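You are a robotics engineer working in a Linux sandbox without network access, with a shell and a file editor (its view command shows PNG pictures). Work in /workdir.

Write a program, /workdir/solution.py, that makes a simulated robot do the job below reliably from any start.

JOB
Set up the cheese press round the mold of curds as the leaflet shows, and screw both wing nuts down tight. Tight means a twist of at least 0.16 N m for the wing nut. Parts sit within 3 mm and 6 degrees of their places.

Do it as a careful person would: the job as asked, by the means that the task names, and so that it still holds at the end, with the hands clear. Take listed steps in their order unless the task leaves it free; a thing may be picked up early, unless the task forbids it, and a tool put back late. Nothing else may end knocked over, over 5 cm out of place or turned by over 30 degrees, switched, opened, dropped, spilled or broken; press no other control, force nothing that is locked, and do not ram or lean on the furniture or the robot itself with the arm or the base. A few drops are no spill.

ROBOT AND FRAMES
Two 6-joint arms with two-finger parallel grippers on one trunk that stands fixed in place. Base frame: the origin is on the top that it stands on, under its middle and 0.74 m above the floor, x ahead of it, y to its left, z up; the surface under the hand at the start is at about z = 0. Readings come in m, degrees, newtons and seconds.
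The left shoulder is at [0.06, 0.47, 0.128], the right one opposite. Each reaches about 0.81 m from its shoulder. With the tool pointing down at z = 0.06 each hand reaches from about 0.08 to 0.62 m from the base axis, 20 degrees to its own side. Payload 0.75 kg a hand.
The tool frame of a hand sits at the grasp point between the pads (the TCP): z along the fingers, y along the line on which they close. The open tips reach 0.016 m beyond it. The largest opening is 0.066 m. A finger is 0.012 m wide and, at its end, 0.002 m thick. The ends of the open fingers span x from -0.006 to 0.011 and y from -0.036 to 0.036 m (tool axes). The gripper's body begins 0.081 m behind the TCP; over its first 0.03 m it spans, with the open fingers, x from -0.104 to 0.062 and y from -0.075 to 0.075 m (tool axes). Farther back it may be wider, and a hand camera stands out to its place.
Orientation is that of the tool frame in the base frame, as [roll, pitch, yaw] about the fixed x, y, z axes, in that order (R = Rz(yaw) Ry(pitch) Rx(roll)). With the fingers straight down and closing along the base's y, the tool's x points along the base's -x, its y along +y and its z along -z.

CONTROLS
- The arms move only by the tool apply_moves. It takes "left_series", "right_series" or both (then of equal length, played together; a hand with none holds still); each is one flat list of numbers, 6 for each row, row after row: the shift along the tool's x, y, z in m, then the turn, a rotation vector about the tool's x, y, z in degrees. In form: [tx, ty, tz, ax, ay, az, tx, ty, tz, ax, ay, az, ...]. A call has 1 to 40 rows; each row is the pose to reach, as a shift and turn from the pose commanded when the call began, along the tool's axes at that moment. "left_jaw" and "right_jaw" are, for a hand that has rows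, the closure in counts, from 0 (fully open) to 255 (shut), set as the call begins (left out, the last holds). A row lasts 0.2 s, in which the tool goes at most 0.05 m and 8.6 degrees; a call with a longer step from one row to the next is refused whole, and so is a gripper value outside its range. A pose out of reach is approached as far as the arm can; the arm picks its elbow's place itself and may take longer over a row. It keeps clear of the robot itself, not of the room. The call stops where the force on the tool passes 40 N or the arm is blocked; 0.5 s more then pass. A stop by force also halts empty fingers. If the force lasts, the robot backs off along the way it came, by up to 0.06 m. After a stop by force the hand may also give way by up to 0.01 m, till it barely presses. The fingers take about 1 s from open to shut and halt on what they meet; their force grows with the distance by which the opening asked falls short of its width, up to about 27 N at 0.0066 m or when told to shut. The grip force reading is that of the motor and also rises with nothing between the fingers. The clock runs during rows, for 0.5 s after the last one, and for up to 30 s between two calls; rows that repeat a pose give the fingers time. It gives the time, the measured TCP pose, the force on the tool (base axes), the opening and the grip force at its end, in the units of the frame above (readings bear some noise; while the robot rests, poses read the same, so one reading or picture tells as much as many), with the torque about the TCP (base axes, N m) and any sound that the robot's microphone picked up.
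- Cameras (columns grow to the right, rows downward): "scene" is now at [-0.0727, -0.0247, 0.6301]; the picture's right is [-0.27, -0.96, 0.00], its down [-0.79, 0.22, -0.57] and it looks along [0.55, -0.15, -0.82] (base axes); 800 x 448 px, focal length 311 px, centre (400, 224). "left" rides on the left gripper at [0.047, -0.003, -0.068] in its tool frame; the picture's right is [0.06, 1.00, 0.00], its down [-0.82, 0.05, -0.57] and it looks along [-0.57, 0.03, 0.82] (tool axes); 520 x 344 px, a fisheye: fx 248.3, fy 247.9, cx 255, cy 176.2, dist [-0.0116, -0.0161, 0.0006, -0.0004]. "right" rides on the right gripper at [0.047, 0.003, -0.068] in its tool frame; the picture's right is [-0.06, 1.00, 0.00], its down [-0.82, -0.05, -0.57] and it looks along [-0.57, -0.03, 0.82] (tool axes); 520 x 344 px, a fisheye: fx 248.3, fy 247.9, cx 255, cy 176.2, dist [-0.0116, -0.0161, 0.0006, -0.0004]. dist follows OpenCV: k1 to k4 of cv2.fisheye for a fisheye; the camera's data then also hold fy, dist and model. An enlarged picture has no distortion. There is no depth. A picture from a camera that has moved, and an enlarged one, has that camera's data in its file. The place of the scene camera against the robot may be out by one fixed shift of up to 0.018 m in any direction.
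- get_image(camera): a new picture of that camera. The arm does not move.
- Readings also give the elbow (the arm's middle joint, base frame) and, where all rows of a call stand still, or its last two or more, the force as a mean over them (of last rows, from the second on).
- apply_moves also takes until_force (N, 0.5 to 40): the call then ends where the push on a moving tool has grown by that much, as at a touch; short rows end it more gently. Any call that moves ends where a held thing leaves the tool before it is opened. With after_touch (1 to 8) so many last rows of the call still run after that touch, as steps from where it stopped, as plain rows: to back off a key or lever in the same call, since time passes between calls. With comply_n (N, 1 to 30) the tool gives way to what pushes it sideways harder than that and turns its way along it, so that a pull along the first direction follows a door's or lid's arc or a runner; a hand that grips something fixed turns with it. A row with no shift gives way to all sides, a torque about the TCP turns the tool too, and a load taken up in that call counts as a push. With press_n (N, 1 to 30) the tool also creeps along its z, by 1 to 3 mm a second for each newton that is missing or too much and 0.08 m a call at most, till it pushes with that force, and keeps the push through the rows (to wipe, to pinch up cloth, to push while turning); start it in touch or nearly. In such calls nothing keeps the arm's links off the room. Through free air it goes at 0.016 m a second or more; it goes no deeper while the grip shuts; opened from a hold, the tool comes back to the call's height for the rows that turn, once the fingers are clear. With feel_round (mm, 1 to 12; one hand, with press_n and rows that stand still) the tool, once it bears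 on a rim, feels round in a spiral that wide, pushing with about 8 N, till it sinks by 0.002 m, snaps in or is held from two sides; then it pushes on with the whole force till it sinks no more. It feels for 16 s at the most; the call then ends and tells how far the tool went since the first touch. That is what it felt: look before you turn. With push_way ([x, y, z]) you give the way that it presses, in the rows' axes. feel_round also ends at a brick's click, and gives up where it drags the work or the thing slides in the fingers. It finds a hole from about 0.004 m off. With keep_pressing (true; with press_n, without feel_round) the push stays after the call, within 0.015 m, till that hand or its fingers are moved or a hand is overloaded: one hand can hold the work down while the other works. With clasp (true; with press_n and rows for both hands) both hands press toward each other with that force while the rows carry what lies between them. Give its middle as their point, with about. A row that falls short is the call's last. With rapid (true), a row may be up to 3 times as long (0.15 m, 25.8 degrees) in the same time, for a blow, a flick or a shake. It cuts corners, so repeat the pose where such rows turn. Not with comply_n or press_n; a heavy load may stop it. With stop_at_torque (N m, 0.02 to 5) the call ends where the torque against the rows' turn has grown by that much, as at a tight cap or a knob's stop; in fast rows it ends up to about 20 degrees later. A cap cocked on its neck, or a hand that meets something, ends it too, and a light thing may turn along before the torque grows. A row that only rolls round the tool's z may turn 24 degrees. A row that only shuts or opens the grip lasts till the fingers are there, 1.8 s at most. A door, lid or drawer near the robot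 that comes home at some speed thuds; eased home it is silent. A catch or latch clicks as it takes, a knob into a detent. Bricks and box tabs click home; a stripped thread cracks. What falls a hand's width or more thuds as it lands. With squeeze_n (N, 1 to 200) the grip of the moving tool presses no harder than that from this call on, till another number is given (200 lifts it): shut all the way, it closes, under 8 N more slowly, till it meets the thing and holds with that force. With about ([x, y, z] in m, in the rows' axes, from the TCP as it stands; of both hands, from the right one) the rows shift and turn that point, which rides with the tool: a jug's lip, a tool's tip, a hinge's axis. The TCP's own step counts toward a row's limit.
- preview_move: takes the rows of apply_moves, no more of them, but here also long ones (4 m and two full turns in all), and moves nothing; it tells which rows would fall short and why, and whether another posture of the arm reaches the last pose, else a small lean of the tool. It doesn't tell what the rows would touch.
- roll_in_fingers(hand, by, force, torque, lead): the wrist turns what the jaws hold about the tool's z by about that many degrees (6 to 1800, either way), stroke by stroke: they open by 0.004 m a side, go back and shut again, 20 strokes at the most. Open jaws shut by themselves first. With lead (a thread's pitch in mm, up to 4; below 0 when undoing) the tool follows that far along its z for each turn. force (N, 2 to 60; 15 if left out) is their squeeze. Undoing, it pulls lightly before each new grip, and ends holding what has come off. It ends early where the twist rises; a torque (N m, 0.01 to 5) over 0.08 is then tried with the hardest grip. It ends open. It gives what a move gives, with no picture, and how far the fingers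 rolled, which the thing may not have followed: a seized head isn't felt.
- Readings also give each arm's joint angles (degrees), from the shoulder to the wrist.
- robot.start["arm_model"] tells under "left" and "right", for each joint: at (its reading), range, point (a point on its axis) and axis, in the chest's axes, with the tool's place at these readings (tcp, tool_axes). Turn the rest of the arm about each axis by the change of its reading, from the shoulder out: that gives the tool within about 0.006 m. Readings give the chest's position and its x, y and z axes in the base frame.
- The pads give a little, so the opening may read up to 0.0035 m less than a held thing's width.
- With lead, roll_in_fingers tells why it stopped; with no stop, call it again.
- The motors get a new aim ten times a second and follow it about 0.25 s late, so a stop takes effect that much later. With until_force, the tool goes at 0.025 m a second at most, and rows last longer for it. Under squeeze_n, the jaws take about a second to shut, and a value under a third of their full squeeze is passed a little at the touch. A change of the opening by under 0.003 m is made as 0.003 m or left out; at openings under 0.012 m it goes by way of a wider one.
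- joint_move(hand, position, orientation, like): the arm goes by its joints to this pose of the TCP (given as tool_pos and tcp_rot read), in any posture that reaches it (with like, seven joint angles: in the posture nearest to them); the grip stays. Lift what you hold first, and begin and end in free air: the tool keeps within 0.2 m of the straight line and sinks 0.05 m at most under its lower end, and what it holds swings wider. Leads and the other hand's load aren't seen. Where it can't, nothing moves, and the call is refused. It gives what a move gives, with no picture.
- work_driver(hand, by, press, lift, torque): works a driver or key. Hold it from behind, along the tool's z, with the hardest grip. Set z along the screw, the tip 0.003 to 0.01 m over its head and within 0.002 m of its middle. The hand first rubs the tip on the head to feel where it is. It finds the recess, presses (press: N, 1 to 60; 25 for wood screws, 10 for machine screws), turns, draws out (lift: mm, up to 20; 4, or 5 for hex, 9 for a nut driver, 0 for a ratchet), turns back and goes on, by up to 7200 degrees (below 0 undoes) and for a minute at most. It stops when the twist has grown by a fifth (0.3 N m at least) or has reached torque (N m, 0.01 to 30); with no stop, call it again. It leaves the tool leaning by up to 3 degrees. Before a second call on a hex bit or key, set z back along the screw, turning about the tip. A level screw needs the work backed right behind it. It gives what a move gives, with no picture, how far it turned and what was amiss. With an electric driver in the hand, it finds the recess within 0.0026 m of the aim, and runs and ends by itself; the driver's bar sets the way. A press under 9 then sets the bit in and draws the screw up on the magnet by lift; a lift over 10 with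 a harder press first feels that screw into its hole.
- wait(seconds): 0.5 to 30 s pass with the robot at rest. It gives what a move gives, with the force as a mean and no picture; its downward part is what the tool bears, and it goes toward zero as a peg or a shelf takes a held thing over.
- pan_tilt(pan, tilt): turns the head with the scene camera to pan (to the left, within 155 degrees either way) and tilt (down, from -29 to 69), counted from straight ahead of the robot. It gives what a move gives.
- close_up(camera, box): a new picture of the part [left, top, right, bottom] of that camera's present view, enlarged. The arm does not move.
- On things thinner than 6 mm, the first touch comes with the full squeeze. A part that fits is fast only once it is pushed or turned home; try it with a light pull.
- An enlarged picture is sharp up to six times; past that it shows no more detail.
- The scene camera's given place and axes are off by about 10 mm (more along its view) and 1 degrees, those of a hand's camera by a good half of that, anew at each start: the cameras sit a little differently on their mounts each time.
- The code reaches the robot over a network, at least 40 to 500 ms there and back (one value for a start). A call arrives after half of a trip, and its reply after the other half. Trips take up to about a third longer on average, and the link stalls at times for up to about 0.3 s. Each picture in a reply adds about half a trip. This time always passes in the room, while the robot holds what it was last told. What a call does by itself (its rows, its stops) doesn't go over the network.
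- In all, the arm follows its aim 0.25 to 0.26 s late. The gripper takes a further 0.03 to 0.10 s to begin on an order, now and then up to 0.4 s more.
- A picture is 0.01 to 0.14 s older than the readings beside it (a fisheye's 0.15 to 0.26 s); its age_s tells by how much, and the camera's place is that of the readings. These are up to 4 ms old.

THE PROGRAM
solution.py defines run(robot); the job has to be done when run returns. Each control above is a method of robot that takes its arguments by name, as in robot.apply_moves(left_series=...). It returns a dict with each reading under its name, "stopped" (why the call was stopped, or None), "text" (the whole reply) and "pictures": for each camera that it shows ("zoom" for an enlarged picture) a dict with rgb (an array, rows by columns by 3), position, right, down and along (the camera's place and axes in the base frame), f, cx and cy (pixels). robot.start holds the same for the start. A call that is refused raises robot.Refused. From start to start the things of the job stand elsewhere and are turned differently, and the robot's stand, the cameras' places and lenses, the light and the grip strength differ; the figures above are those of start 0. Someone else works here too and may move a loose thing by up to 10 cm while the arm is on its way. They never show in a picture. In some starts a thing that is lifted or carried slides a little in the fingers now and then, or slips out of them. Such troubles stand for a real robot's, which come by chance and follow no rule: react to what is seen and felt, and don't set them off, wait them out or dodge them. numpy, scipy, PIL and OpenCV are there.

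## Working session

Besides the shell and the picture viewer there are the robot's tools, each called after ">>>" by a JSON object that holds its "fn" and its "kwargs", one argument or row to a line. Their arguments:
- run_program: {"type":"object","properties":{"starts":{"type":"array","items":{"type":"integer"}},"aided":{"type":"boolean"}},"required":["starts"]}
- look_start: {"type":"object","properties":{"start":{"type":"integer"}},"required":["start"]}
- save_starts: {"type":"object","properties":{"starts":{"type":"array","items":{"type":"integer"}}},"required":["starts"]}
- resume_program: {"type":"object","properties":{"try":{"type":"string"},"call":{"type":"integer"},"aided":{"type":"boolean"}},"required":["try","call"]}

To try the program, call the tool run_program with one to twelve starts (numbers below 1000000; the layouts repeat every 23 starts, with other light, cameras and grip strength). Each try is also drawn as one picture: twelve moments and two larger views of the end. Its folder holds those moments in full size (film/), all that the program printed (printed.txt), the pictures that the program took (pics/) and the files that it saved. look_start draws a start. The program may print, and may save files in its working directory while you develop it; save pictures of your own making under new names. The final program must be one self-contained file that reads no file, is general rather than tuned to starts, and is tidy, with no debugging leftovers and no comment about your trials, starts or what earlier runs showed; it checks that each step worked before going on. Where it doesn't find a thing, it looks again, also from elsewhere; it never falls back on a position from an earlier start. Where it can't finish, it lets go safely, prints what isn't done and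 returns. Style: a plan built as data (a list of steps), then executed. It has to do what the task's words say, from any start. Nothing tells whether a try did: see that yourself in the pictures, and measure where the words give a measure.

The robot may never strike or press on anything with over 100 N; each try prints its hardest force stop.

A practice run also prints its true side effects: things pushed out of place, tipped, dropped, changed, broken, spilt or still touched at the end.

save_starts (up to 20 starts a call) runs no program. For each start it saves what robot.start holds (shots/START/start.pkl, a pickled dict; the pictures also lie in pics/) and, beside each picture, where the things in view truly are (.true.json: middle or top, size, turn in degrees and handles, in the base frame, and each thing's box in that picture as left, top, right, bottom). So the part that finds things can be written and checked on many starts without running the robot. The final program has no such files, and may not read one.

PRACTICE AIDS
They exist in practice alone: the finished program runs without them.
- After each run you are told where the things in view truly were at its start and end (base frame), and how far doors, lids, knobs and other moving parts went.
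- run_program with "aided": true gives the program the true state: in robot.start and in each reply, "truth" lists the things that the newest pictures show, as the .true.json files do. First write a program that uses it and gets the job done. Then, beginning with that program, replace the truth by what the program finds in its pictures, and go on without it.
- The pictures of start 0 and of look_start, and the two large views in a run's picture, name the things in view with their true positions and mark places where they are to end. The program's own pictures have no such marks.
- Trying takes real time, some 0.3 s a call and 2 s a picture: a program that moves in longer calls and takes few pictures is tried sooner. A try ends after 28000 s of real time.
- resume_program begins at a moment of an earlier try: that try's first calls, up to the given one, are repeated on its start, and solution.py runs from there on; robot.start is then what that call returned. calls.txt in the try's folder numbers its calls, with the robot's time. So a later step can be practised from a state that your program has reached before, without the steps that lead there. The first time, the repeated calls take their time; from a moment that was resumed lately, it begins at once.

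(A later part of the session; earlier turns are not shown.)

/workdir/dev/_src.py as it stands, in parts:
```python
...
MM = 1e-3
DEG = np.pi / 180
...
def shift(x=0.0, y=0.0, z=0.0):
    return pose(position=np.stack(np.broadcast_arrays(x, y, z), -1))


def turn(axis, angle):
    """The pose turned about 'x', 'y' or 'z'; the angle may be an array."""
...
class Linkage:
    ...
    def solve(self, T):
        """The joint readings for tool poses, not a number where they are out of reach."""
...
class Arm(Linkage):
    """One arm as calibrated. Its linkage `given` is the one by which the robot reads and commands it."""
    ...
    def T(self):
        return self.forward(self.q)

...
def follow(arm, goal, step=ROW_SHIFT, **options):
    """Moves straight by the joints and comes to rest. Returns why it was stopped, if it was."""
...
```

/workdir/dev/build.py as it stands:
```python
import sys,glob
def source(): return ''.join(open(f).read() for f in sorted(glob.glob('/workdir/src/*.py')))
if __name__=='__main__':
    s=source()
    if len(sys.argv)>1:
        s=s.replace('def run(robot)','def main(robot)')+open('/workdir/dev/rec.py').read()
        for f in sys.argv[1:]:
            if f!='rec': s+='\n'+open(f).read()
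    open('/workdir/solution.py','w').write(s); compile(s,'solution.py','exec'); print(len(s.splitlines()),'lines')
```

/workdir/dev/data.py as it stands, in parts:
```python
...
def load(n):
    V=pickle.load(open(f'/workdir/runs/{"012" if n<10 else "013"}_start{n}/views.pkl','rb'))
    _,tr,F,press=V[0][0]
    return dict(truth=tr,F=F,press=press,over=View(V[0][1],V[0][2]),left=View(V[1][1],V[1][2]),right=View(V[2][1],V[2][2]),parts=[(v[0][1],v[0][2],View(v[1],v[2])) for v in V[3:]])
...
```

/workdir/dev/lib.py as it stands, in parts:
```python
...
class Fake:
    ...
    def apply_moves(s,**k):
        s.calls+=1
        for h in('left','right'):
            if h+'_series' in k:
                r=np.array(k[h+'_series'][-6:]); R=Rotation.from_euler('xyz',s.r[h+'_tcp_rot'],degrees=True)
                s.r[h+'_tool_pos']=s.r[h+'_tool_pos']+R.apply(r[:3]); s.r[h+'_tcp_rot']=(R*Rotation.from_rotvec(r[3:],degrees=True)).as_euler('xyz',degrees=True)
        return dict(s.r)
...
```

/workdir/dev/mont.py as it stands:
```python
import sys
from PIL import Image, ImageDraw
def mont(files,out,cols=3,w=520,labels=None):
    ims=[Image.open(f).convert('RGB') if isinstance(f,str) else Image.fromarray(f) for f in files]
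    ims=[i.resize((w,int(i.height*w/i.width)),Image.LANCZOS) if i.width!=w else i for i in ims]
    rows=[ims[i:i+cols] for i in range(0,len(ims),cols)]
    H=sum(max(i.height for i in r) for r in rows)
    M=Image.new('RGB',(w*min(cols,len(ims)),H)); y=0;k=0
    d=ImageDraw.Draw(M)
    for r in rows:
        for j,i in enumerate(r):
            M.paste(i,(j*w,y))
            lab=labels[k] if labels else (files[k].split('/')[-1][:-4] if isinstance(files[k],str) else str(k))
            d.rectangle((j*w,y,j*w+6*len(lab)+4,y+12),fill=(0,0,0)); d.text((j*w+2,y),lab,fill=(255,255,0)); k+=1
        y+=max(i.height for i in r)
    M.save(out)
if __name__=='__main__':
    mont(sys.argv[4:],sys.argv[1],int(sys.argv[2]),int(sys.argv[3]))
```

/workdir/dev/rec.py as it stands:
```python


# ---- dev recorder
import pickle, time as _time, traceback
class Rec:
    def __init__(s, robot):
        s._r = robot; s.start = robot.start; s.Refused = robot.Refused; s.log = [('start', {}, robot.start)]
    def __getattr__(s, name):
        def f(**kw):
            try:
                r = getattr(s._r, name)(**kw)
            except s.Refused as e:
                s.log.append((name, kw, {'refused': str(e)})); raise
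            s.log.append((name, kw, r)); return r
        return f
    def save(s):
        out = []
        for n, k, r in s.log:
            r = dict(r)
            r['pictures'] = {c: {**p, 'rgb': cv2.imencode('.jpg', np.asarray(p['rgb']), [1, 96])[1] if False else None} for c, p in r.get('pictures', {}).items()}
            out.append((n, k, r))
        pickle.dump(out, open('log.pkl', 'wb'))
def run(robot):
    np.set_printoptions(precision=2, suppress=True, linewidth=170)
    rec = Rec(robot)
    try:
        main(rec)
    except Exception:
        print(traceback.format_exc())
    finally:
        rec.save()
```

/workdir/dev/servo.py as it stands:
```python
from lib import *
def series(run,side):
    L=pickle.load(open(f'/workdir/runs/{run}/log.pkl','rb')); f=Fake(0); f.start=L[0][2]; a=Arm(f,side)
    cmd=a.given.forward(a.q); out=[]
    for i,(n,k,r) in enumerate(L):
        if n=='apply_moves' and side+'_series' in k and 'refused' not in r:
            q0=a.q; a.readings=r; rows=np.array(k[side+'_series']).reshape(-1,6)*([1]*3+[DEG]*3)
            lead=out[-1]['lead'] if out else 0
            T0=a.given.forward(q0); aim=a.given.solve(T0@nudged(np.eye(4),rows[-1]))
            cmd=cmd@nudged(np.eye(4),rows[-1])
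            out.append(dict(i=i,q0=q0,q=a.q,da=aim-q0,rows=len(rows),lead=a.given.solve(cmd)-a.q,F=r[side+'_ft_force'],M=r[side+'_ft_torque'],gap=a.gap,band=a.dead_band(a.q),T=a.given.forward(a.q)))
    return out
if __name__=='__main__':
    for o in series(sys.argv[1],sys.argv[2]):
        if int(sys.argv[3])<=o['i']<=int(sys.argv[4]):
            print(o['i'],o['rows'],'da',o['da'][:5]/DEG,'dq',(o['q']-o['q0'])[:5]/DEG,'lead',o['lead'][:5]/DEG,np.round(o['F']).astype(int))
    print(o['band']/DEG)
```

```bash
cd /workdir; cat runs/015_start4/printed.txt; python3 -c "
import json
d=json.load(open('shots/4/pics/000_scene.true.json'))
for t in (d if isinstance(d,list) else d.get('things',d)): print(t)
"; nproc; free -g
```

```text
[66] survey 11 s {'pan': [[182, 323, 21]], 'mold': [[472, 351, 52]], 'follower': [[355, -229, 25]], 'pusher': [[392, -429, 35]], 'bar': [[451, -304, 20]], 'collar': [[247, -256, 17], [166, -267, 7]], 'nut': [[243, -438, 19], [219, -351, 19]]}
[66] STEP drip pan
[70]  seen pan 0.69 [181.57 322.58  20.75] tilt 0.3 roll -0 err [ 0.42  0.02 -0.25]
[70]  move left cost 1.37 width 2 open 16 gripcost 0.0 lean 0 0 to [302.16   1.19  33.  ] 0 0.9 s
[74]   shown pan 0.57 [-0.22 -0.37  0.05  0.23 -0.22  0.05] gap 16.4 err [ 0.94  0.4  -0.02]
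[77]   shown pan 0.60 [-0.21 -0.09  0.26  0.72 -0.11  0.  ] gap 16.4 err [0.57 0.33 0.38]
[80]   shown pan 0.50 [-0.39  0.87  2.12  1.81 -1.19 -0.41] gap 2.0 err [2.39 4.08 1.49]
[84]   shown pan 0.49 [-0.11  0.62  3.76  1.68  0.98 -0.16] gap 2.0 err [ 1.8   3.9  -0.71]
[88]   lowered [302.43   0.92  48.99] -> [302.96   1.51  31.95] left -1.1
[95]  seen pan 0.64 [302.35  -0.57  41.77] tilt 2.0 roll 2 err [ 0.19  0.24 -2.23]
[95] STEP mold
[99]  seen mold 0.78 [471.11 351.09  52.05] tilt 0.5 roll -0 err [-0.13 -0.58 -0.95]
[99]  move left cost 0.15 width 2 open 16 gripcost 0.0 lean 0 0 to [302.48  -0.3   32.78] 0 0.1 s
[102]   shown mold 0.85 [-0.7  -0.15  0.16 -0.31  0.48  0.  ] gap 16.0 err [ 0.08 -0.62 -0.86]
[105]   shown mold 0.81 [-0.13  0.18  0.36 -0.24  0.42  0.01] gap 16.0 err [ 0.01 -0.41 -1.1 ]
[108]   shown mold 0.81 [-0.21 -0.28  0.34  0.72  0.71  0.13] gap 3.2 err [ 0.74 -0.34 -0.67]
[113]   shown mold 0.75 [ 0.39 -0.06  1.88 -0.05 -0.52 -0.33] gap 2.4 err [ 0.3  -0.39 -0.48]
[119]   align 6 calls [ 1.55  0.61 -0.74  0.04  0.13  0.04]
[122]   lowered [303.85   0.39  58.39] -> [304.52  -1.43  37.05] left 4.3
[125]   shown mold 0.73 [-0.06 -0.03  0.1   0.13  0.56  0.05] gap 2.4 err [-0.04 -0.   -0.28]
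[131]   align 6 calls [ 1.5  -0.29  1.99 -0.19 -0.43  0.11]
[134]   lowered [305.09  -0.85  61.61] -> [304.25  -1.92  37.18] left 4.4
[137]   shown mold 0.74 [ 0.   -0.01 -0.05  0.04  0.46  0.  ] gap 2.4 err [ 0.42  0.27 -0.43]
[141]   align 4 calls [ 0.05  0.49  0.02  0.   -0.21 -0.1 ]
[142]   lowered [303.56   0.67  59.44] -> [304.14  -0.97  55.07] left 22.3
[144]   shown mold 0.75 [ 0.01  0.03 -0.07  0.   -0.13  0.  ] gap 2.4 err [-0.14 -0.49  0.35]
[150]   align 6 calls [ 2.14 -0.63 -1.12 -0.12 -0.2   0.1 ]
[153]   lowered [303.87  -2.13  58.3 ] -> [301.65  -2.16  36.89] left 4.1
[156]   shown mold 0.74 [ 0.05  0.01 -0.01 -0.12 -0.05 -0.02] gap 2.4 err [ 0.38 -0.2  -0.71]
[162]   align 6 calls [-0.61 -0.33 -0.8   0.08  0.16 -0.19]
[163]   lowered [300.97  -1.73  58.29] -> [300.42  -2.18  52.37] left 19.6
[163] SETBACK the part does not go into its place
Traceback (most recent call last):
  File "solution.py", line 1341, in run
    main(rec)
    ~~~~^^^^^
  File "solution.py", line 1438, in main
    for step in PLAN: mount(b,step)
                      ~~~~~^^^^^^^^
  File "solution.py", line 1387, in <lambda>
    new=lambda *a,**k:f(old,*a,**k)
                      ~^^^^^^^^^^^^
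  File "solution.py", line 1431, in _
    return old(bench,step,*a,**k)
  File "solution.py", line 1296, in mount
    guess = put(bench, move, step.give if final else 0.0)
  File "solution.py", line 1225, in put
    raise Setback('the part does not go into its place')
<run_path>.Setback: the part does not go into its place

cpu 25
{'name': 'drip pan', 'centre': [0.183, 0.321, 0.021], 'size': [0.14, 0.14, 0.022], 'yaw': 6.0, 'tilt': 0, 'foot_top_z': [0.01, 0.032], 'box': [240, 201, 309, 263]}
{'name': 'cheese mold', 'centre': [0.473, 0.351, 0.053], 'size': [0.1, 0.1, 0.085], 'yaw': 65.0, 'tilt': 0, 'foot_top_z': [0.01, 0.095], 'box': [272, 94, 314, 117]}
{'name': 'follower disc', 'centre': [0.358, -0.229, 0.026], 'size': [0.092, 0.092, 0.032], 'yaw': 158.0, 'tilt': 0, 'foot_top_z': [0.01, 0.042], 'box': [510, 180, 552, 215]}
{'name': 'pusher block', 'centre': [0.396, -0.43, 0.035], 'size': [0.042, 0.042, 0.05], 'yaw': 18.0, 'tilt': 0, 'foot_top_z': [0.01, 0.06], 'box': [607, 176, 640, 203]}
{'name': 'cross bar', 'centre': [0.455, -0.305, 0.02], 'size': [0.24, 0.036, 0.02], 'yaw': -90.0, 'tilt': 0, 'foot_top_z': [0.01, 0.03], 'box': [510, 153, 616, 181]}
{'name': 'thrust collar', 'centre': [0.251, -0.257, 0.017], 'size': [0.022, 0.021, 0.014], 'yaw': 81.0, 'tilt': 0, 'foot_top_z': [0.01, 0.024], 'box': [540, 234, 553, 246]}
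{'name': 'thrust collar', 'centre': [0.17, -0.269, 0.007], 'size': [0.022, 0.021, 0.014], 'yaw': 28.0, 'tilt': 0, 'foot_top_z': [0.0, 0.014], 'box': [547, 272, 560, 284]}
{'name': 'wing nut', 'centre': [0.223, -0.354, 0.019], 'size': [0.042, 0.018, 0.023], 'yaw': -161.0, 'tilt': 90, 'foot_top_z': [0.003, 0.034], 'box': [585, 250, 604, 267]}
{'name': 'wing nut', 'centre': [0.249, -0.44, 0.019], 'size': [0.042, 0.018, 0.023], 'yaw': -141.0, 'tilt': 90, 'foot_top_z': [0.003, 0.034], 'box': [624, 245, 647, 261]}
{'name': 'cheese press base', 'centre': [0.305, 0.0, 0.095], 'size': [0.25, 0.16, 0.191], 'yaw': -90.0, 'tilt': 0, 'foot_top_z': [0.0, 0.191], 'box': [369, 144, 497, 245]}
{'name': 'blue peg board', 'centre': [0.355, -0.305, 0.009], 'size': [0.28, 0.33, 0.018], 'yaw': -90.0, 'tilt': 0, 'foot_top_z': [0.0, 0.018], 'box': [501, 144, 641, 281]}
{'name': 'cheese press leaflet', 'centre': [0.645, 0.0, 0.133], 'size': [0.42, 0.193, 0.265], 'yaw': -90.0, 'tilt': 0, 'foot_top_z': [0.0, 0.265], 'box': [362, 0, 557, 139]}
{'name': 'blue cutting board', 'centre': [0.32, 0.346, 0.005], 'size': [0.28, 0.33, 0.01], 'yaw': -100.0, 'tilt': 0, 'foot_top_z': [0.0, 0.01], 'box': [197, 136, 365, 260]}
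2
               total        used        free      shared  buff/cache   available
Mem:               3           0           3           0           0           3
Swap:              0           0           0
```

View /workdir/runs/015_start4/film.png

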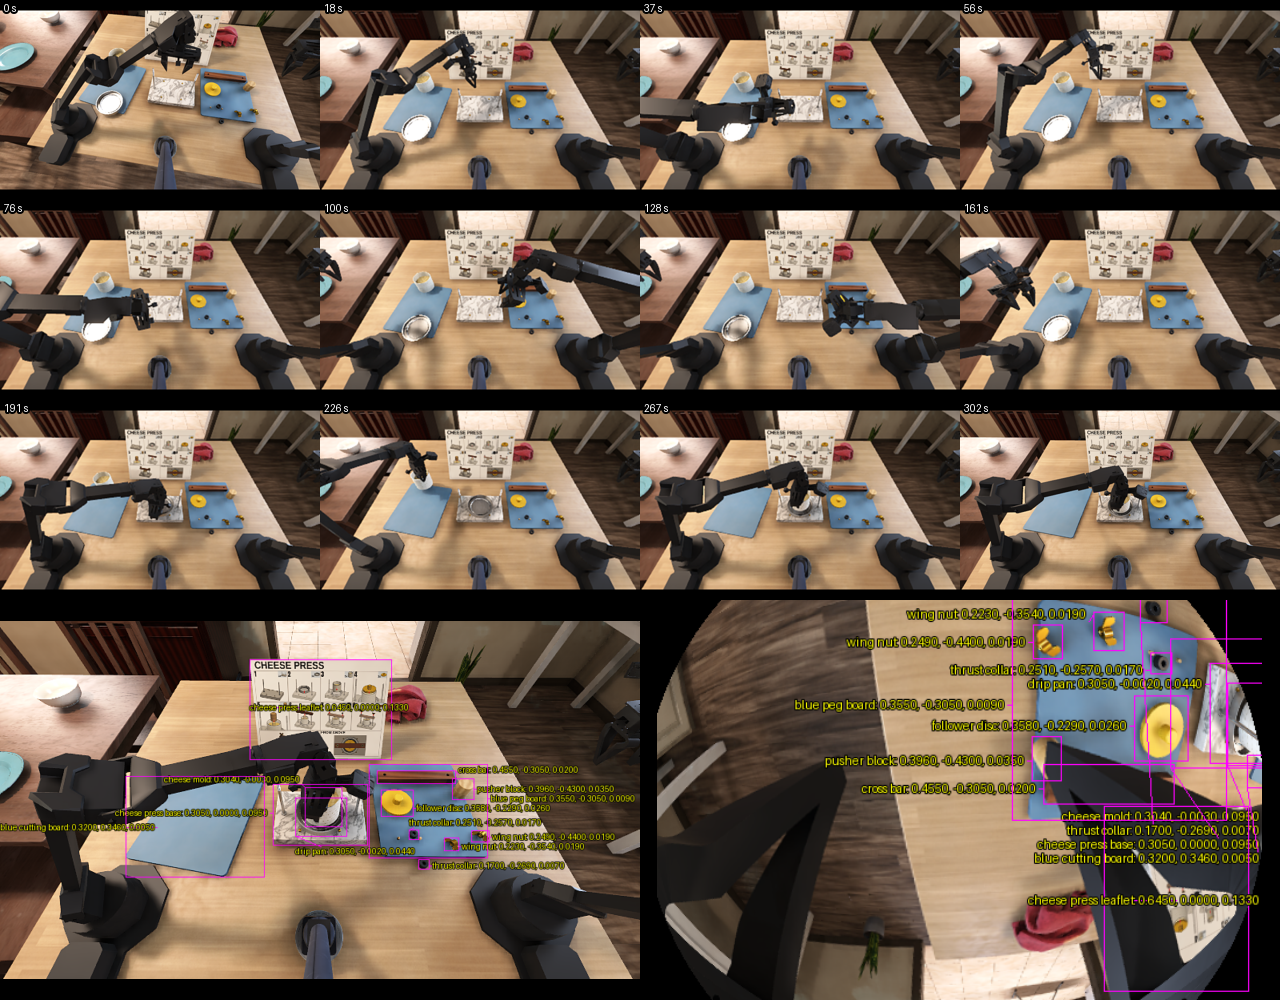

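```bash
cd /workdir; cat dev/servo3.py; python3 - <<'E'
import sys; sys.path.insert(0,'dev')
from lib import *
L=pickle.load(open('runs/015_start4/log.pkl','rb'))
print(L[0][2]['arm_model']['left']['range'])
last=None
for i,(n,k,r) in enumerate(L):
    if n=='apply_moves' and 'left_series' in k:
        p=np.array(r['left_tool_pos']); q=np.array(r['left_joint angles'])
        if 100<i<165: print(i,len(k['left_series'])//6,np.array(k['left_series'][-6:])/([MM]*3+[1]*3),'dp',(p-last[0])/MM,'dq',(q-last[1])[[0,1,3,4,5,6]],'F',r['left_ft_force'],k.get('left_jaw',''))
        last=p,q
for i in (122,125,134,137):
    print(i,[(t['name'],t['centre']) for t in L[i][2].get('truth',[]) if 'mold' in t['name'] or 'pan' in t['name']])
print(L[122][2]['text'])
E
```

```text
from servo import *
import os
S=[]
for run in sys.argv[1:]:
    for side in('left','right'):
        try: s=series(run,side)
        except Exception as e: continue
        if len(s)>15:
            f=Fake(0); a=Arm(f,side)
            for o in s:
                o['J']=np.array([(a.given.forward(o['q']+1e-5*e)[:3,3]-a.given.forward(o['q'])[:3,3])/1e-5 for e in np.eye(6)])
                o['size']=np.linalg.norm(a.given.forward(o['q0'])[:3,3]-o['T'][:3,3])
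            S.append((run,side,s))
def errs(s,g,k,gbig=1.0):
    lead=np.zeros(6); E=[]
    for o in s:
        b=o['band']*k; da=wrapped(o['da']); dq=o['q']-o['q0']
        c=lead+da; pred=c-np.clip(c,-b,b)
        if np.abs(da).max()<1e-5: continue
        e=dq-pred
        if o['size']<0.03 and np.abs(da).max()<10*DEG and abs(o['F'][2])<9: E.append(np.r_[e@o['J']/MM,e/DEG])
        lead=c-dq
        obs=np.where(np.abs(dq)>0.15*DEG,np.sign(dq)*b,np.clip(lead,-b,b))
        gg=g+(1-g)*min(1,max(o['size']/gbig,np.abs(da).max()/(200*DEG*gbig)))
        lead=lead+gg*(obs-lead)
    return np.array(E)
for run,side,s in S:
    E=errs(s,1,1); 
    if len(E)<8: continue
    print(run,side,len(E))
    for g in(1,.7,.5,.3): print('  g',g,np.sqrt((errs(s,g,1,.3)**2).mean(0)))
    ks=np.arange(.4,2.6,.1); R=np.array([np.sqrt((errs(s,.6,k,.3)**2).mean(0))[3:] for k in ks]); print('  best k',ks[R.argmin(0)],R.min(0))
    print('  ',np.sqrt((errs(s,.6,ks[R.argmin(0)],.3)**2).mean(0)))
[[-175.0, 175.0], [-104.0, 70.0], [0.0, 0.0], [2.0, 178.0], [-175.0, 175.0], [-105.0, 126.0], [-175.0, 175.0]]
101 7 [-72.13 -30.17 123.27 -13.64  17.85 -21.58] dp [ -14.9 -118.9  -74.6] dq [ 28.2   0.5  10.6 -21.5 -19.9  50.4] F [-0.4, 0.0, 1.5] 
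103 5 [-0.99 -2.46 39.39  0.83 -0.21 -0.67] dp [ -1.   -1.8 -37.8] dq [ 0.2  2.6  4.1  0.3 -6.4  0.6] F [-0.3, 0.4, 0.9] 
104 2 [-4.39  3.7  -2.14 -0.3  -0.69  0.31] dp [ 1.8 -0.7 -1.7] dq [ 0.   0.4 -0.3  0.1 -0.1  0. ] F [-5.1, 2.4, 0.1] 
106 1 [-0.  0.  0. -0. -0.  0.] dp [ 0.4 -0.3  0.3] dq [ 0.   0.1 -0.1  0.   0.   0. ] F [-5.1, 1.4, 0.3] 255
107 8 [ -0.96  -0.88 -48.03  -0.36  -0.72   0.14] dp [-0.9 -0.4 31.8] dq [-0.1 -1.6 -4.3  0.2  7.  -0.2] F [1.5, -1.2, -7.9] 
109 9 [-126.61 -183.45  -74.6    -0.37   -0.34   29.44] dp [ -68.6 -209.2   91.5] dq [ 28.6  10.5 -33.2  -1.9  20.8  -0.4] F [-5.4, 6.3, -7.1] 
110 6 [ -88.46 -128.94   60.8     1.62   -1.44   17.51] dp [-109.2 -110.8  -63.6] dq [17.4  8.7 -2.   0.7 -6.9 -0.4] F [-3.2, 6.0, -4.6] 
111 2 [ 7.07 -1.8  -9.82  0.06 -0.77 -0.36] dp [ 0.9  4.2 -4.5] dq [-0.4 -0.2  1.4  0.3 -0.4  0. ] F [3.7, -11.3, -3.5] 
112 2 [-0.71 -4.07 -6.62 -0.06 -0.34  0.43] dp [-1.1  1.4  7.3] dq [ 0.  -1.1  0.3  0.   0.  -0.1] F [5.2, -10.4, -2.5] 
114 3 [-1.9   1.28 21.32  0.2   1.51  0.49] dp [-0.2 -2.8 -4.4] dq [ 0.3  0.5  0.1 -0.2 -0.7 -0.1] F [-1.3, 3.9, -3.7] 
115 2 [ 0.   -2.06  5.31  0.69  0.29  0.01] dp [-1.9  0.6 -4. ] dq [ 0.1  0.   0.7  0.  -0.4  0. ] F [1.0, -1.8, -1.3] 
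116 2 [-1.17  2.56 -2.81 -0.07 -0.19 -0.21] dp [-0.8 -0.5 -1.7] dq [ 0.   0.5 -0.5  0.3  0.4 -0.1] F [-4.3, 6.9, -6.3] 
117 2 [ 3.12  2.04 -7.76 -1.16 -0.53 -0.23] dp [ 2.7  0.5 -2.7] dq [-0.1  0.   0.5 -0.6 -0.6  0.1] F [3.8, -9.9, -2.3] 
118 2 [-2.64 -0.99 -7.24  0.41 -0.82 -0.1 ] dp [-1.3  0.   3.9] dq [ 0.   0.  -0.7  0.5  0.9 -0.2] F [-1.7, 1.2, -7.7] 
119 2 [ 2.57  0.88  5.02 -0.38  0.49 -0.02] dp [ 2.1  0.6 -1.6] dq [-0.2  0.   0.4 -0.1 -0.5  0. ] F [3.7, -7.9, -3.7] 
120 5 [ 0.72 -0.31 21.53  0.68  1.11 -0.03] dp [ 0.3  0.4 -9.9] dq [ 0.   0.   1.8 -0.1 -2.   0. ] F [0.0, -3.2, -2.4] 
121 5 [ 0.3  -0.14  9.99 -0.    0.   -0.02] dp [-0.6 -0.2 -7.9] dq [ 0.   0.   1.5  0.  -1.8  0. ] F [0.3, -2.2, -1.7] 
122 5 [ 0.33 -0.15  9.99 -0.    0.   -0.03] dp [ 0.3 -1.2 -4. ] dq [ 0.1  0.1  0.6 -0.1 -1.   0.1] F [-0.1, -0.5, 11.1] 
123 5 [ -3.68  -1.82 -49.27  -0.27  -1.11   0.11] dp [-1.3  1.4 28.3] dq [ 0.  -0.1 -5.3  0.1  6.5  0.1] F [-0.1, 1.5, -7.0] 
124 2 [-1.11 -0.11 -5.21 -0.22 -0.42  0.27] dp [ 0.5 -0.9  5.5] dq [ 0.   0.  -1.   0.   0.8  0. ] F [-0.5, 1.4, -6.6] 
126 3 [ 1.84 -1.19 15.3  -0.02 -0.4   0.07] dp [ -0.6  -1.6 -16.3] dq [ 0.   0.   3.1  0.4 -3.7 -0.3] F [4.3, -10.0, -3.4] 
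127 2 [ 0.98  3.46 -9.44 -0.77 -0.22 -0.48] dp [0.6 2.2 3.1] dq [ 0.  -0.4  0.1 -0.4  0.4  0.2] F [1.8, -4.1, -7.5] 
128 2 [-1.62 -1.35 -2.08  0.42 -0.61 -0.06] dp [-1.4 -0.4  3.3] dq [-0.1 -0.3 -0.1  0.6  0.1  0.2] F [3.0, -6.1, -6.0] 
129 2 [ 1.13  2.55 12.75  0.07  1.56  0.32] dp [2.8 0.  0.6] dq [ 0.  -0.1  0.  -0.8 -0.2  0. ] F [1.7, -2.4, -3.5] 
130 2 [-1.29 -2.88  1.78  0.93 -0.21  0.15] dp [-2.8 -0.4  0.8] dq [ 0.   0.  -0.2  0.8  0.3 -0.5] F [-2.7, 6.9, -6.2] 
131 2 [ 2.65  1.65  6.3  -0.45  0.86 -0.36] dp [ 2.7 -0.2 -0.6] dq [ 0.   0.2 -0.1 -0.7 -0.1  0.4] F [2.0, -1.2, -1.9] 
132 5 [ 0.28 -0.17  9.99 -0.02 -0.03 -0.02] dp [  0.2  -0.3 -10.9] dq [ 0.   0.1  1.9  0.  -2.3  0. ] F [0.8, 0.0, -1.3] 
133 5 [ 0.43 -0.26  9.98 -0.    0.   -0.02] dp [-0.3  0.3 -8.9] dq [ 0.   0.2  1.4  0.  -1.6  0. ] F [0.9, -0.8, -2.5] 
134 5 [ 0.42 -0.25  9.98 -0.    0.   -0.02] dp [-1.  -1.1 -4.8] dq [ 0.2  0.2  0.6  0.  -0.9  0.4] F [-1.2, -0.1, 11.7] 
135 5 [ -2.43  -0.32 -49.35   0.05  -1.35   0.59] dp [-1.8  2.3 20.4] dq [-0.1 -0.2 -3.7  0.6  5.1 -0.7] F [0.5, -2.8, -7.7] 
136 3 [ -0.32   2.29 -13.18  -0.92  -0.15  -0.24] dp [ 2.  -0.3 13. ] dq [-0.1 -0.1 -2.3 -0.4  2.2  0. ] F [1.2, -2.3, -8.8] 
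138 3 [ 1.8  -1.85 14.99  0.5  -0.68 -0.4 ] dp [ 0.9  0.2 -9.8] dq [-0.3 -0.5  2.8  0.5 -3.1  0. ] F [4.5, -11.0, -3.6] 
139 2 [-0.42 -1.43  1.05 -0.44  0.39  0.45] dp [-0.5  0.1 -0.4] dq [ 0.3 -0.1  0.2 -0.5 -0.2  0. ] F [3.5, -7.1, -4.8] 
140 2 [-1.17 -2.    0.61  0.68 -0.36 -0.17] dp [-2.4 -0.6  0.3] dq [ 0.  -0.1  0.1  0.7  0.1  0. ] F [2.4, -4.9, -5.6] 
141 2 [ 1.86  2.9  11.19 -0.05  1.39  0.03] dp [ 1.7  0.8 -0.9] dq [ 0.   0.   0.1 -0.6 -0.2  0. ] F [1.0, -0.6, -3.4] 
142 5 [ 0.45 -0.21  9.99 -0.    0.   -0.02] dp [ 0.4 -1.2 -4.5] dq [ 0.   0.   0.9  0.  -1.3  0. ] F [1.2, -1.9, -2.2] 
143 3 [ -3.28  -1.1  -19.65   0.54  -0.33  -0.12] dp [-1.5  0.5 14.2] dq [ 0.   0.  -2.7  0.4  3.3  0. ] F [-3.4, 6.4, -6.7] 
145 2 [ 1.05 -1.06 14.04 -0.33  0.8   0.03] dp [-0.1 -1.5 -7.2] dq [ 0.1  0.1  1.3 -0.2 -1.8  0.2] F [0.6, -0.1, -0.9] 
146 2 [-1.71  0.32 -1.57 -0.02  0.02 -0.09] dp [-1.3  0.  -3. ] dq [ 0.3  0.3  0.  -0.4  0.2  0.8] F [-3.5, 7.6, -6.3] 
147 2 [ 0.21  0.87 -0.42  0.61 -0.44  0.44] dp [-0.6 -1.2  0.1] dq [-0.1  0.2 -0.5  0.5  0.2 -0.9] F [-2.0, 2.3, -4.6] 
148 2 [ 4.29  0.91 -5.59 -0.78 -0.12 -0.45] dp [ 2.3  2.9 -3.5] dq [-0.2  0.1  0.8 -0.3 -0.3  0. ] F [2.5, -6.8, -3.4] 
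149 2 [-4.87 -1.7  -7.93  0.06 -1.11 -0.07] dp [-0.9 -0.8  3.2] dq [ 0.  -0.1 -0.6  0.4  0.5  0.4] F [0.1, -0.4, -7.3] 
150 2 [ 1.63  0.32  3.59 -0.52  0.39  0.53] dp [ 2.  -1.5 -0.5] dq [ 0.   0.   0.1 -0.4 -0.7 -0.2] F [3.7, -9.4, -2.3] 
151 5 [ 1.1  -0.5  21.52  0.68  1.11 -0.03] dp [-0.6  0.6 -9.2] dq [ 0.   0.1  1.6  0.  -1.6 -0.2] F [-2.4, 5.1, -5.4] 
152 5 [ 0.44 -0.2   9.99 -0.    0.   -0.02] dp [-0.2 -0.2 -8.1] dq [ 0.   0.1  1.3  0.  -1.6  0. ] F [0.3, -1.1, -0.9] 
153 5 [ 0.46 -0.21  9.98 -0.    0.   -0.02] dp [-1.6 -0.7 -4.2] dq [ 0.3  0.1  0.8  0.  -0.9  0.8] F [-1.0, -0.1, 9.8] 
154 5 [ -1.78   1.42 -49.34  -0.24  -1.5    0.67] dp [-1.2  1.9 21.8] dq [-0.1 -0.6 -3.3  0.3  4.5 -1.1] F [1.0, -2.3, -7.2] 
155 3 [  0.88   3.76 -11.82  -0.69   0.03  -0.74] dp [ 2.4 -0.9 16.1] dq [-0.2  0.  -3.  -0.2  2.6  0. ] F [0.8, 0.1, -7.5] 
157 3 [ 2.02 -3.42 30.92  1.59  1.41 -0.55] dp [ -1.3   0.2 -13.5] dq [-0.1  0.   2.6  0.5 -2.6  0.3] F [1.8, -1.2, -2.6] 
158 2 [-1.55  2.13 -2.33 -0.76  0.3   0.2 ] dp [ 2.1  1.5 -0.1] dq [ 0.   0.  -0.2 -0.7  0.4  0.4] F [-3.6, 7.4, -6.1] 
159 2 [-3.73 -1.81  1.75  0.43 -0.79  0.46] dp [-0.3 -1.7 -2. ] dq [ 0.   0.4 -0.2  0.4 -0.1 -0.2] F [-3.9, 7.2, -5.2] 
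160 2 [ 1.57 -2.37 -8.74 -0.43 -0.66  0.13] dp [-0.9 -1.4 -1.5] dq [ 0.1  0.   0.4  0.2 -0.7 -0.2] F [3.3, -7.5, -3.4] 
161 2 [ 0.22  1.88 -6.04 -0.77  0.2  -0.  ] dp [0.9 1.8 0.3] dq [ 0.   0.  -0.1 -0.6  0.5  0.1] F [-0.8, -0.2, -8.3] 
162 2 [-1.48 -2.28 -1.5   0.61 -0.48 -0.04] dp [-1.7 -0.8  0.7] dq [ 0.1  0.  -0.1  0.5  0.1 -0.2] F [2.1, -4.1, -6.6] 
163 5 [ 2.95 -1.2  25.21  0.9   1.48 -0.08] dp [-0.5 -0.2 -5.9] dq [ 0.   0.   1.2  0.1 -1.4  0. ] F [1.0, -0.7, -1.8] 
122 [('drip pan', [0.306, -0.002, 0.044]), ('cheese mold', [0.307, -0.002, 0.08])]
125 [('drip pan', [0.306, -0.002, 0.044]), ('cheese mold', [0.306, -0.001, 0.113])]
134 [('drip pan', [0.306, -0.002, 0.044]), ('cheese mold', [0.307, -0.002, 0.08])]
137 [('drip pan', [0.305, -0.001, 0.044]), ('cheese mold', [0.306, -0.001, 0.113])]
clock: 247.4
left_tool_pos: [0.256, 0.001, 0.1179]
left_tcp_rot: [178.9, 2.4, 81.2]
left_ft_force: [-0.1, -0.5, 11.1]
left_ft_torque: [0.5, 0.33, 0.03]
left_finger_gap: 0.0024
left_gripper_force: 33.1
left_joint angles: [67.2, 30.1, 0.0, 67.6, 0.3, 79.7, -31.6]
left_elbow: [0.1379, 0.2839, 0.358]
right_tool_pos: [0.2714, -0.5663, 0.2961]
right_tcp_rot: [-179.8, 0.7, -175.5]
right_ft_force: [-0.8, -0.6, 0.0]
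right_ft_torque: [0.0, 0.01, 0.0]
right_finger_gap: 0.066
right_gripper_force: 0.0
right_joint angles: [-24.6, -23.0, 0.0, 99.8, 0.1, 102.5, -29.1]
right_elbow: [0.003, -0.4439, 0.4272]
left joints allow a turn about the tool's z of: [140.0, -200.0]
chest position: [0.0001, 0.0, 0.128]
chest axes: [[1.0, 0.0, 0.0001], [0.0, 1.0, 0.0], [-0.0001, 0.0, 1.0]]
head pan, tilt: [0.1, 55.0]
```

```bash
cd /workdir; cat > dev/e7.py <<'E'
def main(robot):
    a=Arm(robot,'left')
    follow(a,a.solve(shift(0.3,0.1,0.2)@turn('z',-0.9)@turn('y',np.pi)))
    def go(tag,rows):
        q,p=a.q,a.T[:3,3]
        a.readings=robot.apply_moves(left_series=np.ravel(rows).tolist())
        print(tag,'dp',((a.T[:3,3]-p)/MM).round(1),'dq',((a.q-q)/DEG).round(2),a.readings['left_ft_force'])
    def z(d,n=1,rep=1): return [[0,0,d*MM*min(i+1,n)/n,0,0,0] for i in range(n+rep)]
    go('pre',z(20,4))
    for i in range(4): go('zero',z(0))
    for i in range(8): go('1mm',z(1))
    for i in range(6): go('3mm',z(3))
    for i in range(6): go('3mm slow',z(3,8))
    q=a.q; a.readings=robot.wait(seconds=3); print('wait',(a.q-q)/DEG)
    for i in range(10): go('-2mm',z(-2,2))
    q=a.q; a.readings=robot.wait(seconds=3); print('wait',(a.q-q)/DEG)
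E
python3 dev/build.py dev/e7.py
```

```text
1362 lines
```

>>> {"fn": "run_program", "kwargs": {
  "starts": [4],
  "aided": true
}}

```text
start 4: the program ran to its end; ended at 63 s after 38 calls; force stops 0; side effects: none; picture: runs/016_start4/film.png
truly, at the start (base frame, m): drip pan middle [0.183, 0.321, 0.021], turned 6.0 degrees; cheese mold middle [0.473, 0.351, 0.053], turned 65.0 degrees; follower disc middle [0.358, -0.229, 0.026], turned 158.0 degrees; pusher block middle [0.396, -0.43, 0.035], turned 18.0 degrees; cross bar middle [0.455, -0.305, 0.02], turned -90.0 degrees; thrust collar middle [0.251, -0.257, 0.017], turned 81.0 degrees; thrust collar middle [0.17, -0.269, 0.007], turned 28.0 degrees; wing nut middle [0.223, -0.354, 0.019], turned -161.0 degrees; wing nut middle [0.249, -0.44, 0.019], turned -141.0 degrees; cheese press base middle [0.305, 0.0, 0.095], turned -90.0 degrees; blue peg board middle [0.355, -0.305, 0.009], turned -90.0 degrees; cheese press leaflet middle [0.645, 0.0, 0.133], turned -90.0 degrees; blue cutting board middle [0.32, 0.346, 0.005], turned -100.0 degrees
truly, at the end (base frame, m): drip pan middle [0.183, 0.321, 0.021], turned 6.0 degrees; cheese mold middle [0.473, 0.351, 0.053], turned 65.0 degrees; follower disc middle [0.358, -0.229, 0.026], turned 158.0 degrees; pusher block middle [0.396, -0.43, 0.035], turned 18.0 degrees; cross bar middle [0.455, -0.305, 0.02], turned -90.0 degrees; thrust collar middle [0.251, -0.257, 0.017], turned 81.0 degrees; thrust collar middle [0.17, -0.269, 0.007], turned 28.0 degrees; wing nut middle [0.223, -0.354, 0.019], turned -161.0 degrees; wing nut middle [0.249, -0.44, 0.019], turned -141.0 degrees; cheese press base middle [0.305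, 0.0, 0.095], turned -90.0 degrees; blue cutting board middle [0.32, 0.346, 0.005], turned -100.0 degrees; blue peg board middle [0.355, -0.305, 0.009], turned -90.0 degrees; cheese press leaflet middle [0.645, 0.0, 0.133], turned -90.0 degrees
p [ 0. -0.  0.] dq [ 0.05 -0.01  0.01 -0.1  -0.01  0.05] [1.2, -3.6, 0.6]
1mm dp [ 0.1 -0.3 -0. ] dq [-0.01 -0.01  0.01  0.01 -0.1  -0.01] [2.6, -3.3, 1.9]
1mm dp [ 0.3 -0.4 -0.4] dq [ 0.    0.04  0.02  0.01 -0.16  0.  ] [2.6, -5.4, 1.5]
1mm dp [ 0.2  0.5 -1. ] dq [ 0.06 -0.05  0.26 -0.   -0.21  0.06] [3.3, -4.3, 1.8]
1mm dp [-0.3 -0.  -1. ] dq [-0.03 -0.02  0.22  0.   -0.2  -0.03] [2.1, -4.9, 2.2]
1mm dp [ 0.2 -0.2 -0.1] dq [ 0.   -0.01  0.04  0.01 -0.12  0.  ] [2.3, -3.9, 2.6]
1mm dp [-0.1  0.1 -0.1] dq [-0.   -0.03  0.06  0.   -0.03 -0.  ] [1.8, -3.9, 0.9]
3mm dp [ 0.1 -0.  -3.1] dq [ 0.01 -0.    0.6   0.01 -0.7   0.01] [2.1, -3.8, 1.7]
3mm dp [ 0.1  0.1 -2.2] dq [ 0.01 -0.03  0.47  0.01 -0.54  0.02] [1.8, -3.4, 1.5]
3mm dp [-0.1 -0.1 -2.3] dq [-0.02 -0.01  0.46  0.01 -0.55 -0.02] [2.6, -3.5, 2.4]
3mm dp [ 0.3 -0.3 -2. ] dq [ 0.01  0.06  0.3   0.01 -0.46  0.01] [0.1, -2.6, 2.0]
3mm dp [ 0.1 -0.3 -1.8] dq [ 0.03  0.03  0.3  -0.09 -0.44  0.05] [1.1, -2.9, 1.5]
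3mm dp [-0.2  0.4 -4.2] dq [ 0.   -0.05  0.88  0.01 -0.93  0.01] [0.4, -2.5, 1.5]
3mm slow dp [-0.4  0.4 -1.7] dq [-0.01  0.01  0.32 -0.01 -0.23 -0.11] [0.5, -0.6, 1.9]
3mm slow dp [ 0.5  0.2 -2.1] dq [ 0.02  0.02  0.38  0.11 -0.49  0.11] [1.3, -1.5, 2.7]
3mm slow dp [-0.4  0.2 -3.7] dq [-0.03  0.04  0.66 -0.   -0.7  -0.03] [0.8, -1.8, 2.4]
3mm slow dp [ 0.4 -0.6 -1.4] dq [-0.01  0.05  0.2   0.02 -0.45 -0.01] [0.9, -0.9, 1.4]
3mm slow dp [-0.   0.4 -1.8] dq [ 0.03 -0.    0.36 -0.   -0.35  0.03] [0.2, -0.7, 1.7]
3mm slow dp [-0.6  0.5 -5.6] dq [-0.07  0.19  0.8   0.08 -0.78 -0.08] [1.8, -1.3, 1.5]
wait [ 0.    0.02  0.09 -0.01 -0.01  0.01]
-2mm dp [-0.1  0.1 -0.1] dq [ 0.    0.04 -0.05 -0.01  0.1   0.  ] [-0.8, 1.1, -1.6]
-2mm dp [0.  0.3 1.2] dq [ 0.03  0.04 -0.29 -0.02  0.45  0.03] [-1.9, 4.5, -1.8]
-2mm dp [-0.1  0.1  0.2] dq [ 0.    0.03 -0.09 -0.01  0.15  0.  ] [-0.9, 2.4, -1.5]
-2mm dp [-0.7  0.6  0.7] dq [-0.03 -0.13  0.05 -0.01  0.17 -0.03] [-1.1, 2.0, -1.4]
-2mm dp [-0.  -0.2  1.2] dq [-0.06  0.06 -0.33  0.09  0.37 -0.07] [-1.1, 3.0, -2.1]
-2mm dp [0.3 0.2 2.1] dq [ 0.05 -0.01 -0.4  -0.01  0.5   0.05] [-1.7, 3.3, -2.2]
-2mm dp [-0.3  0.2  2. ] dq [-0.01 -0.06 -0.29 -0.01  0.46 -0.01] [-1.3, 2.4, -2.2]
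-2mm dp [-0.1 -0.1  1.3] dq [-0.01  0.03 -0.3  -0.01  0.37 -0.01] [-0.5, 1.3, -2.5]
-2mm dp [ 0.5 -0.3  2.5] dq [ 0.03 -0.04 -0.42  0.01  0.36  0.03] [-1.3, 1.9, -2.5]
-2mm dp [ 0.1 -0.1  2.1] dq [ 0.   -0.04 -0.35  0.    0.39  0.  ] [-1.0, 0.4, -2.4]
wait [-0.02 -0.01 -0.13  0.01  0.05 -0.02]
```

```bash
cd /workdir; head -9 runs/016_start4/printed.txt
```

```text
pre dp [ -0.1   0.  -18.8] dq [-0.02  0.02  3.56  0.02 -3.78  0.1 ] [3.0, -6.1, 1.2]
zero dp [0.  0.1 0.1] dq [ 0.01 -0.02  0.01  0.    0.01  0.01] [3.2, -4.9, 0.7]
zero dp [-0.1  0.1  0.1] dq [-0.   -0.03  0.02 -0.    0.01 -0.  ] [2.9, -4.8, 1.0]
zero dp [0. 0. 0.] dq [0. 0. 0. 0. 0. 0.] [2.4, -3.6, 0.5]
zero dp [-0.1  0.1  0.1] dq [-0.   -0.03  0.02 -0.    0.01 -0.  ] [2.5, -4.2, 0.3]
1mm dp [-0.   0.1  0.1] dq [ 0.   -0.09  0.11  0.01 -0.12  0.  ] [2.9, -2.5, 1.3]
1mm dp [ 0. -0.  0.] dq [ 0.05 -0.01  0.01 -0.1  -0.01  0.05] [1.2, -3.6, 0.6]
1mm dp [ 0.1 -0.3 -0. ] dq [-0.01 -0.01  0.01  0.01 -0.1  -0.01] [2.6, -3.3, 1.9]
1mm dp [ 0.3 -0.4 -0.4] dq [ 0.    0.04  0.02  0.01 -0.16  0.  ] [2.6, -5.4, 1.5]
```

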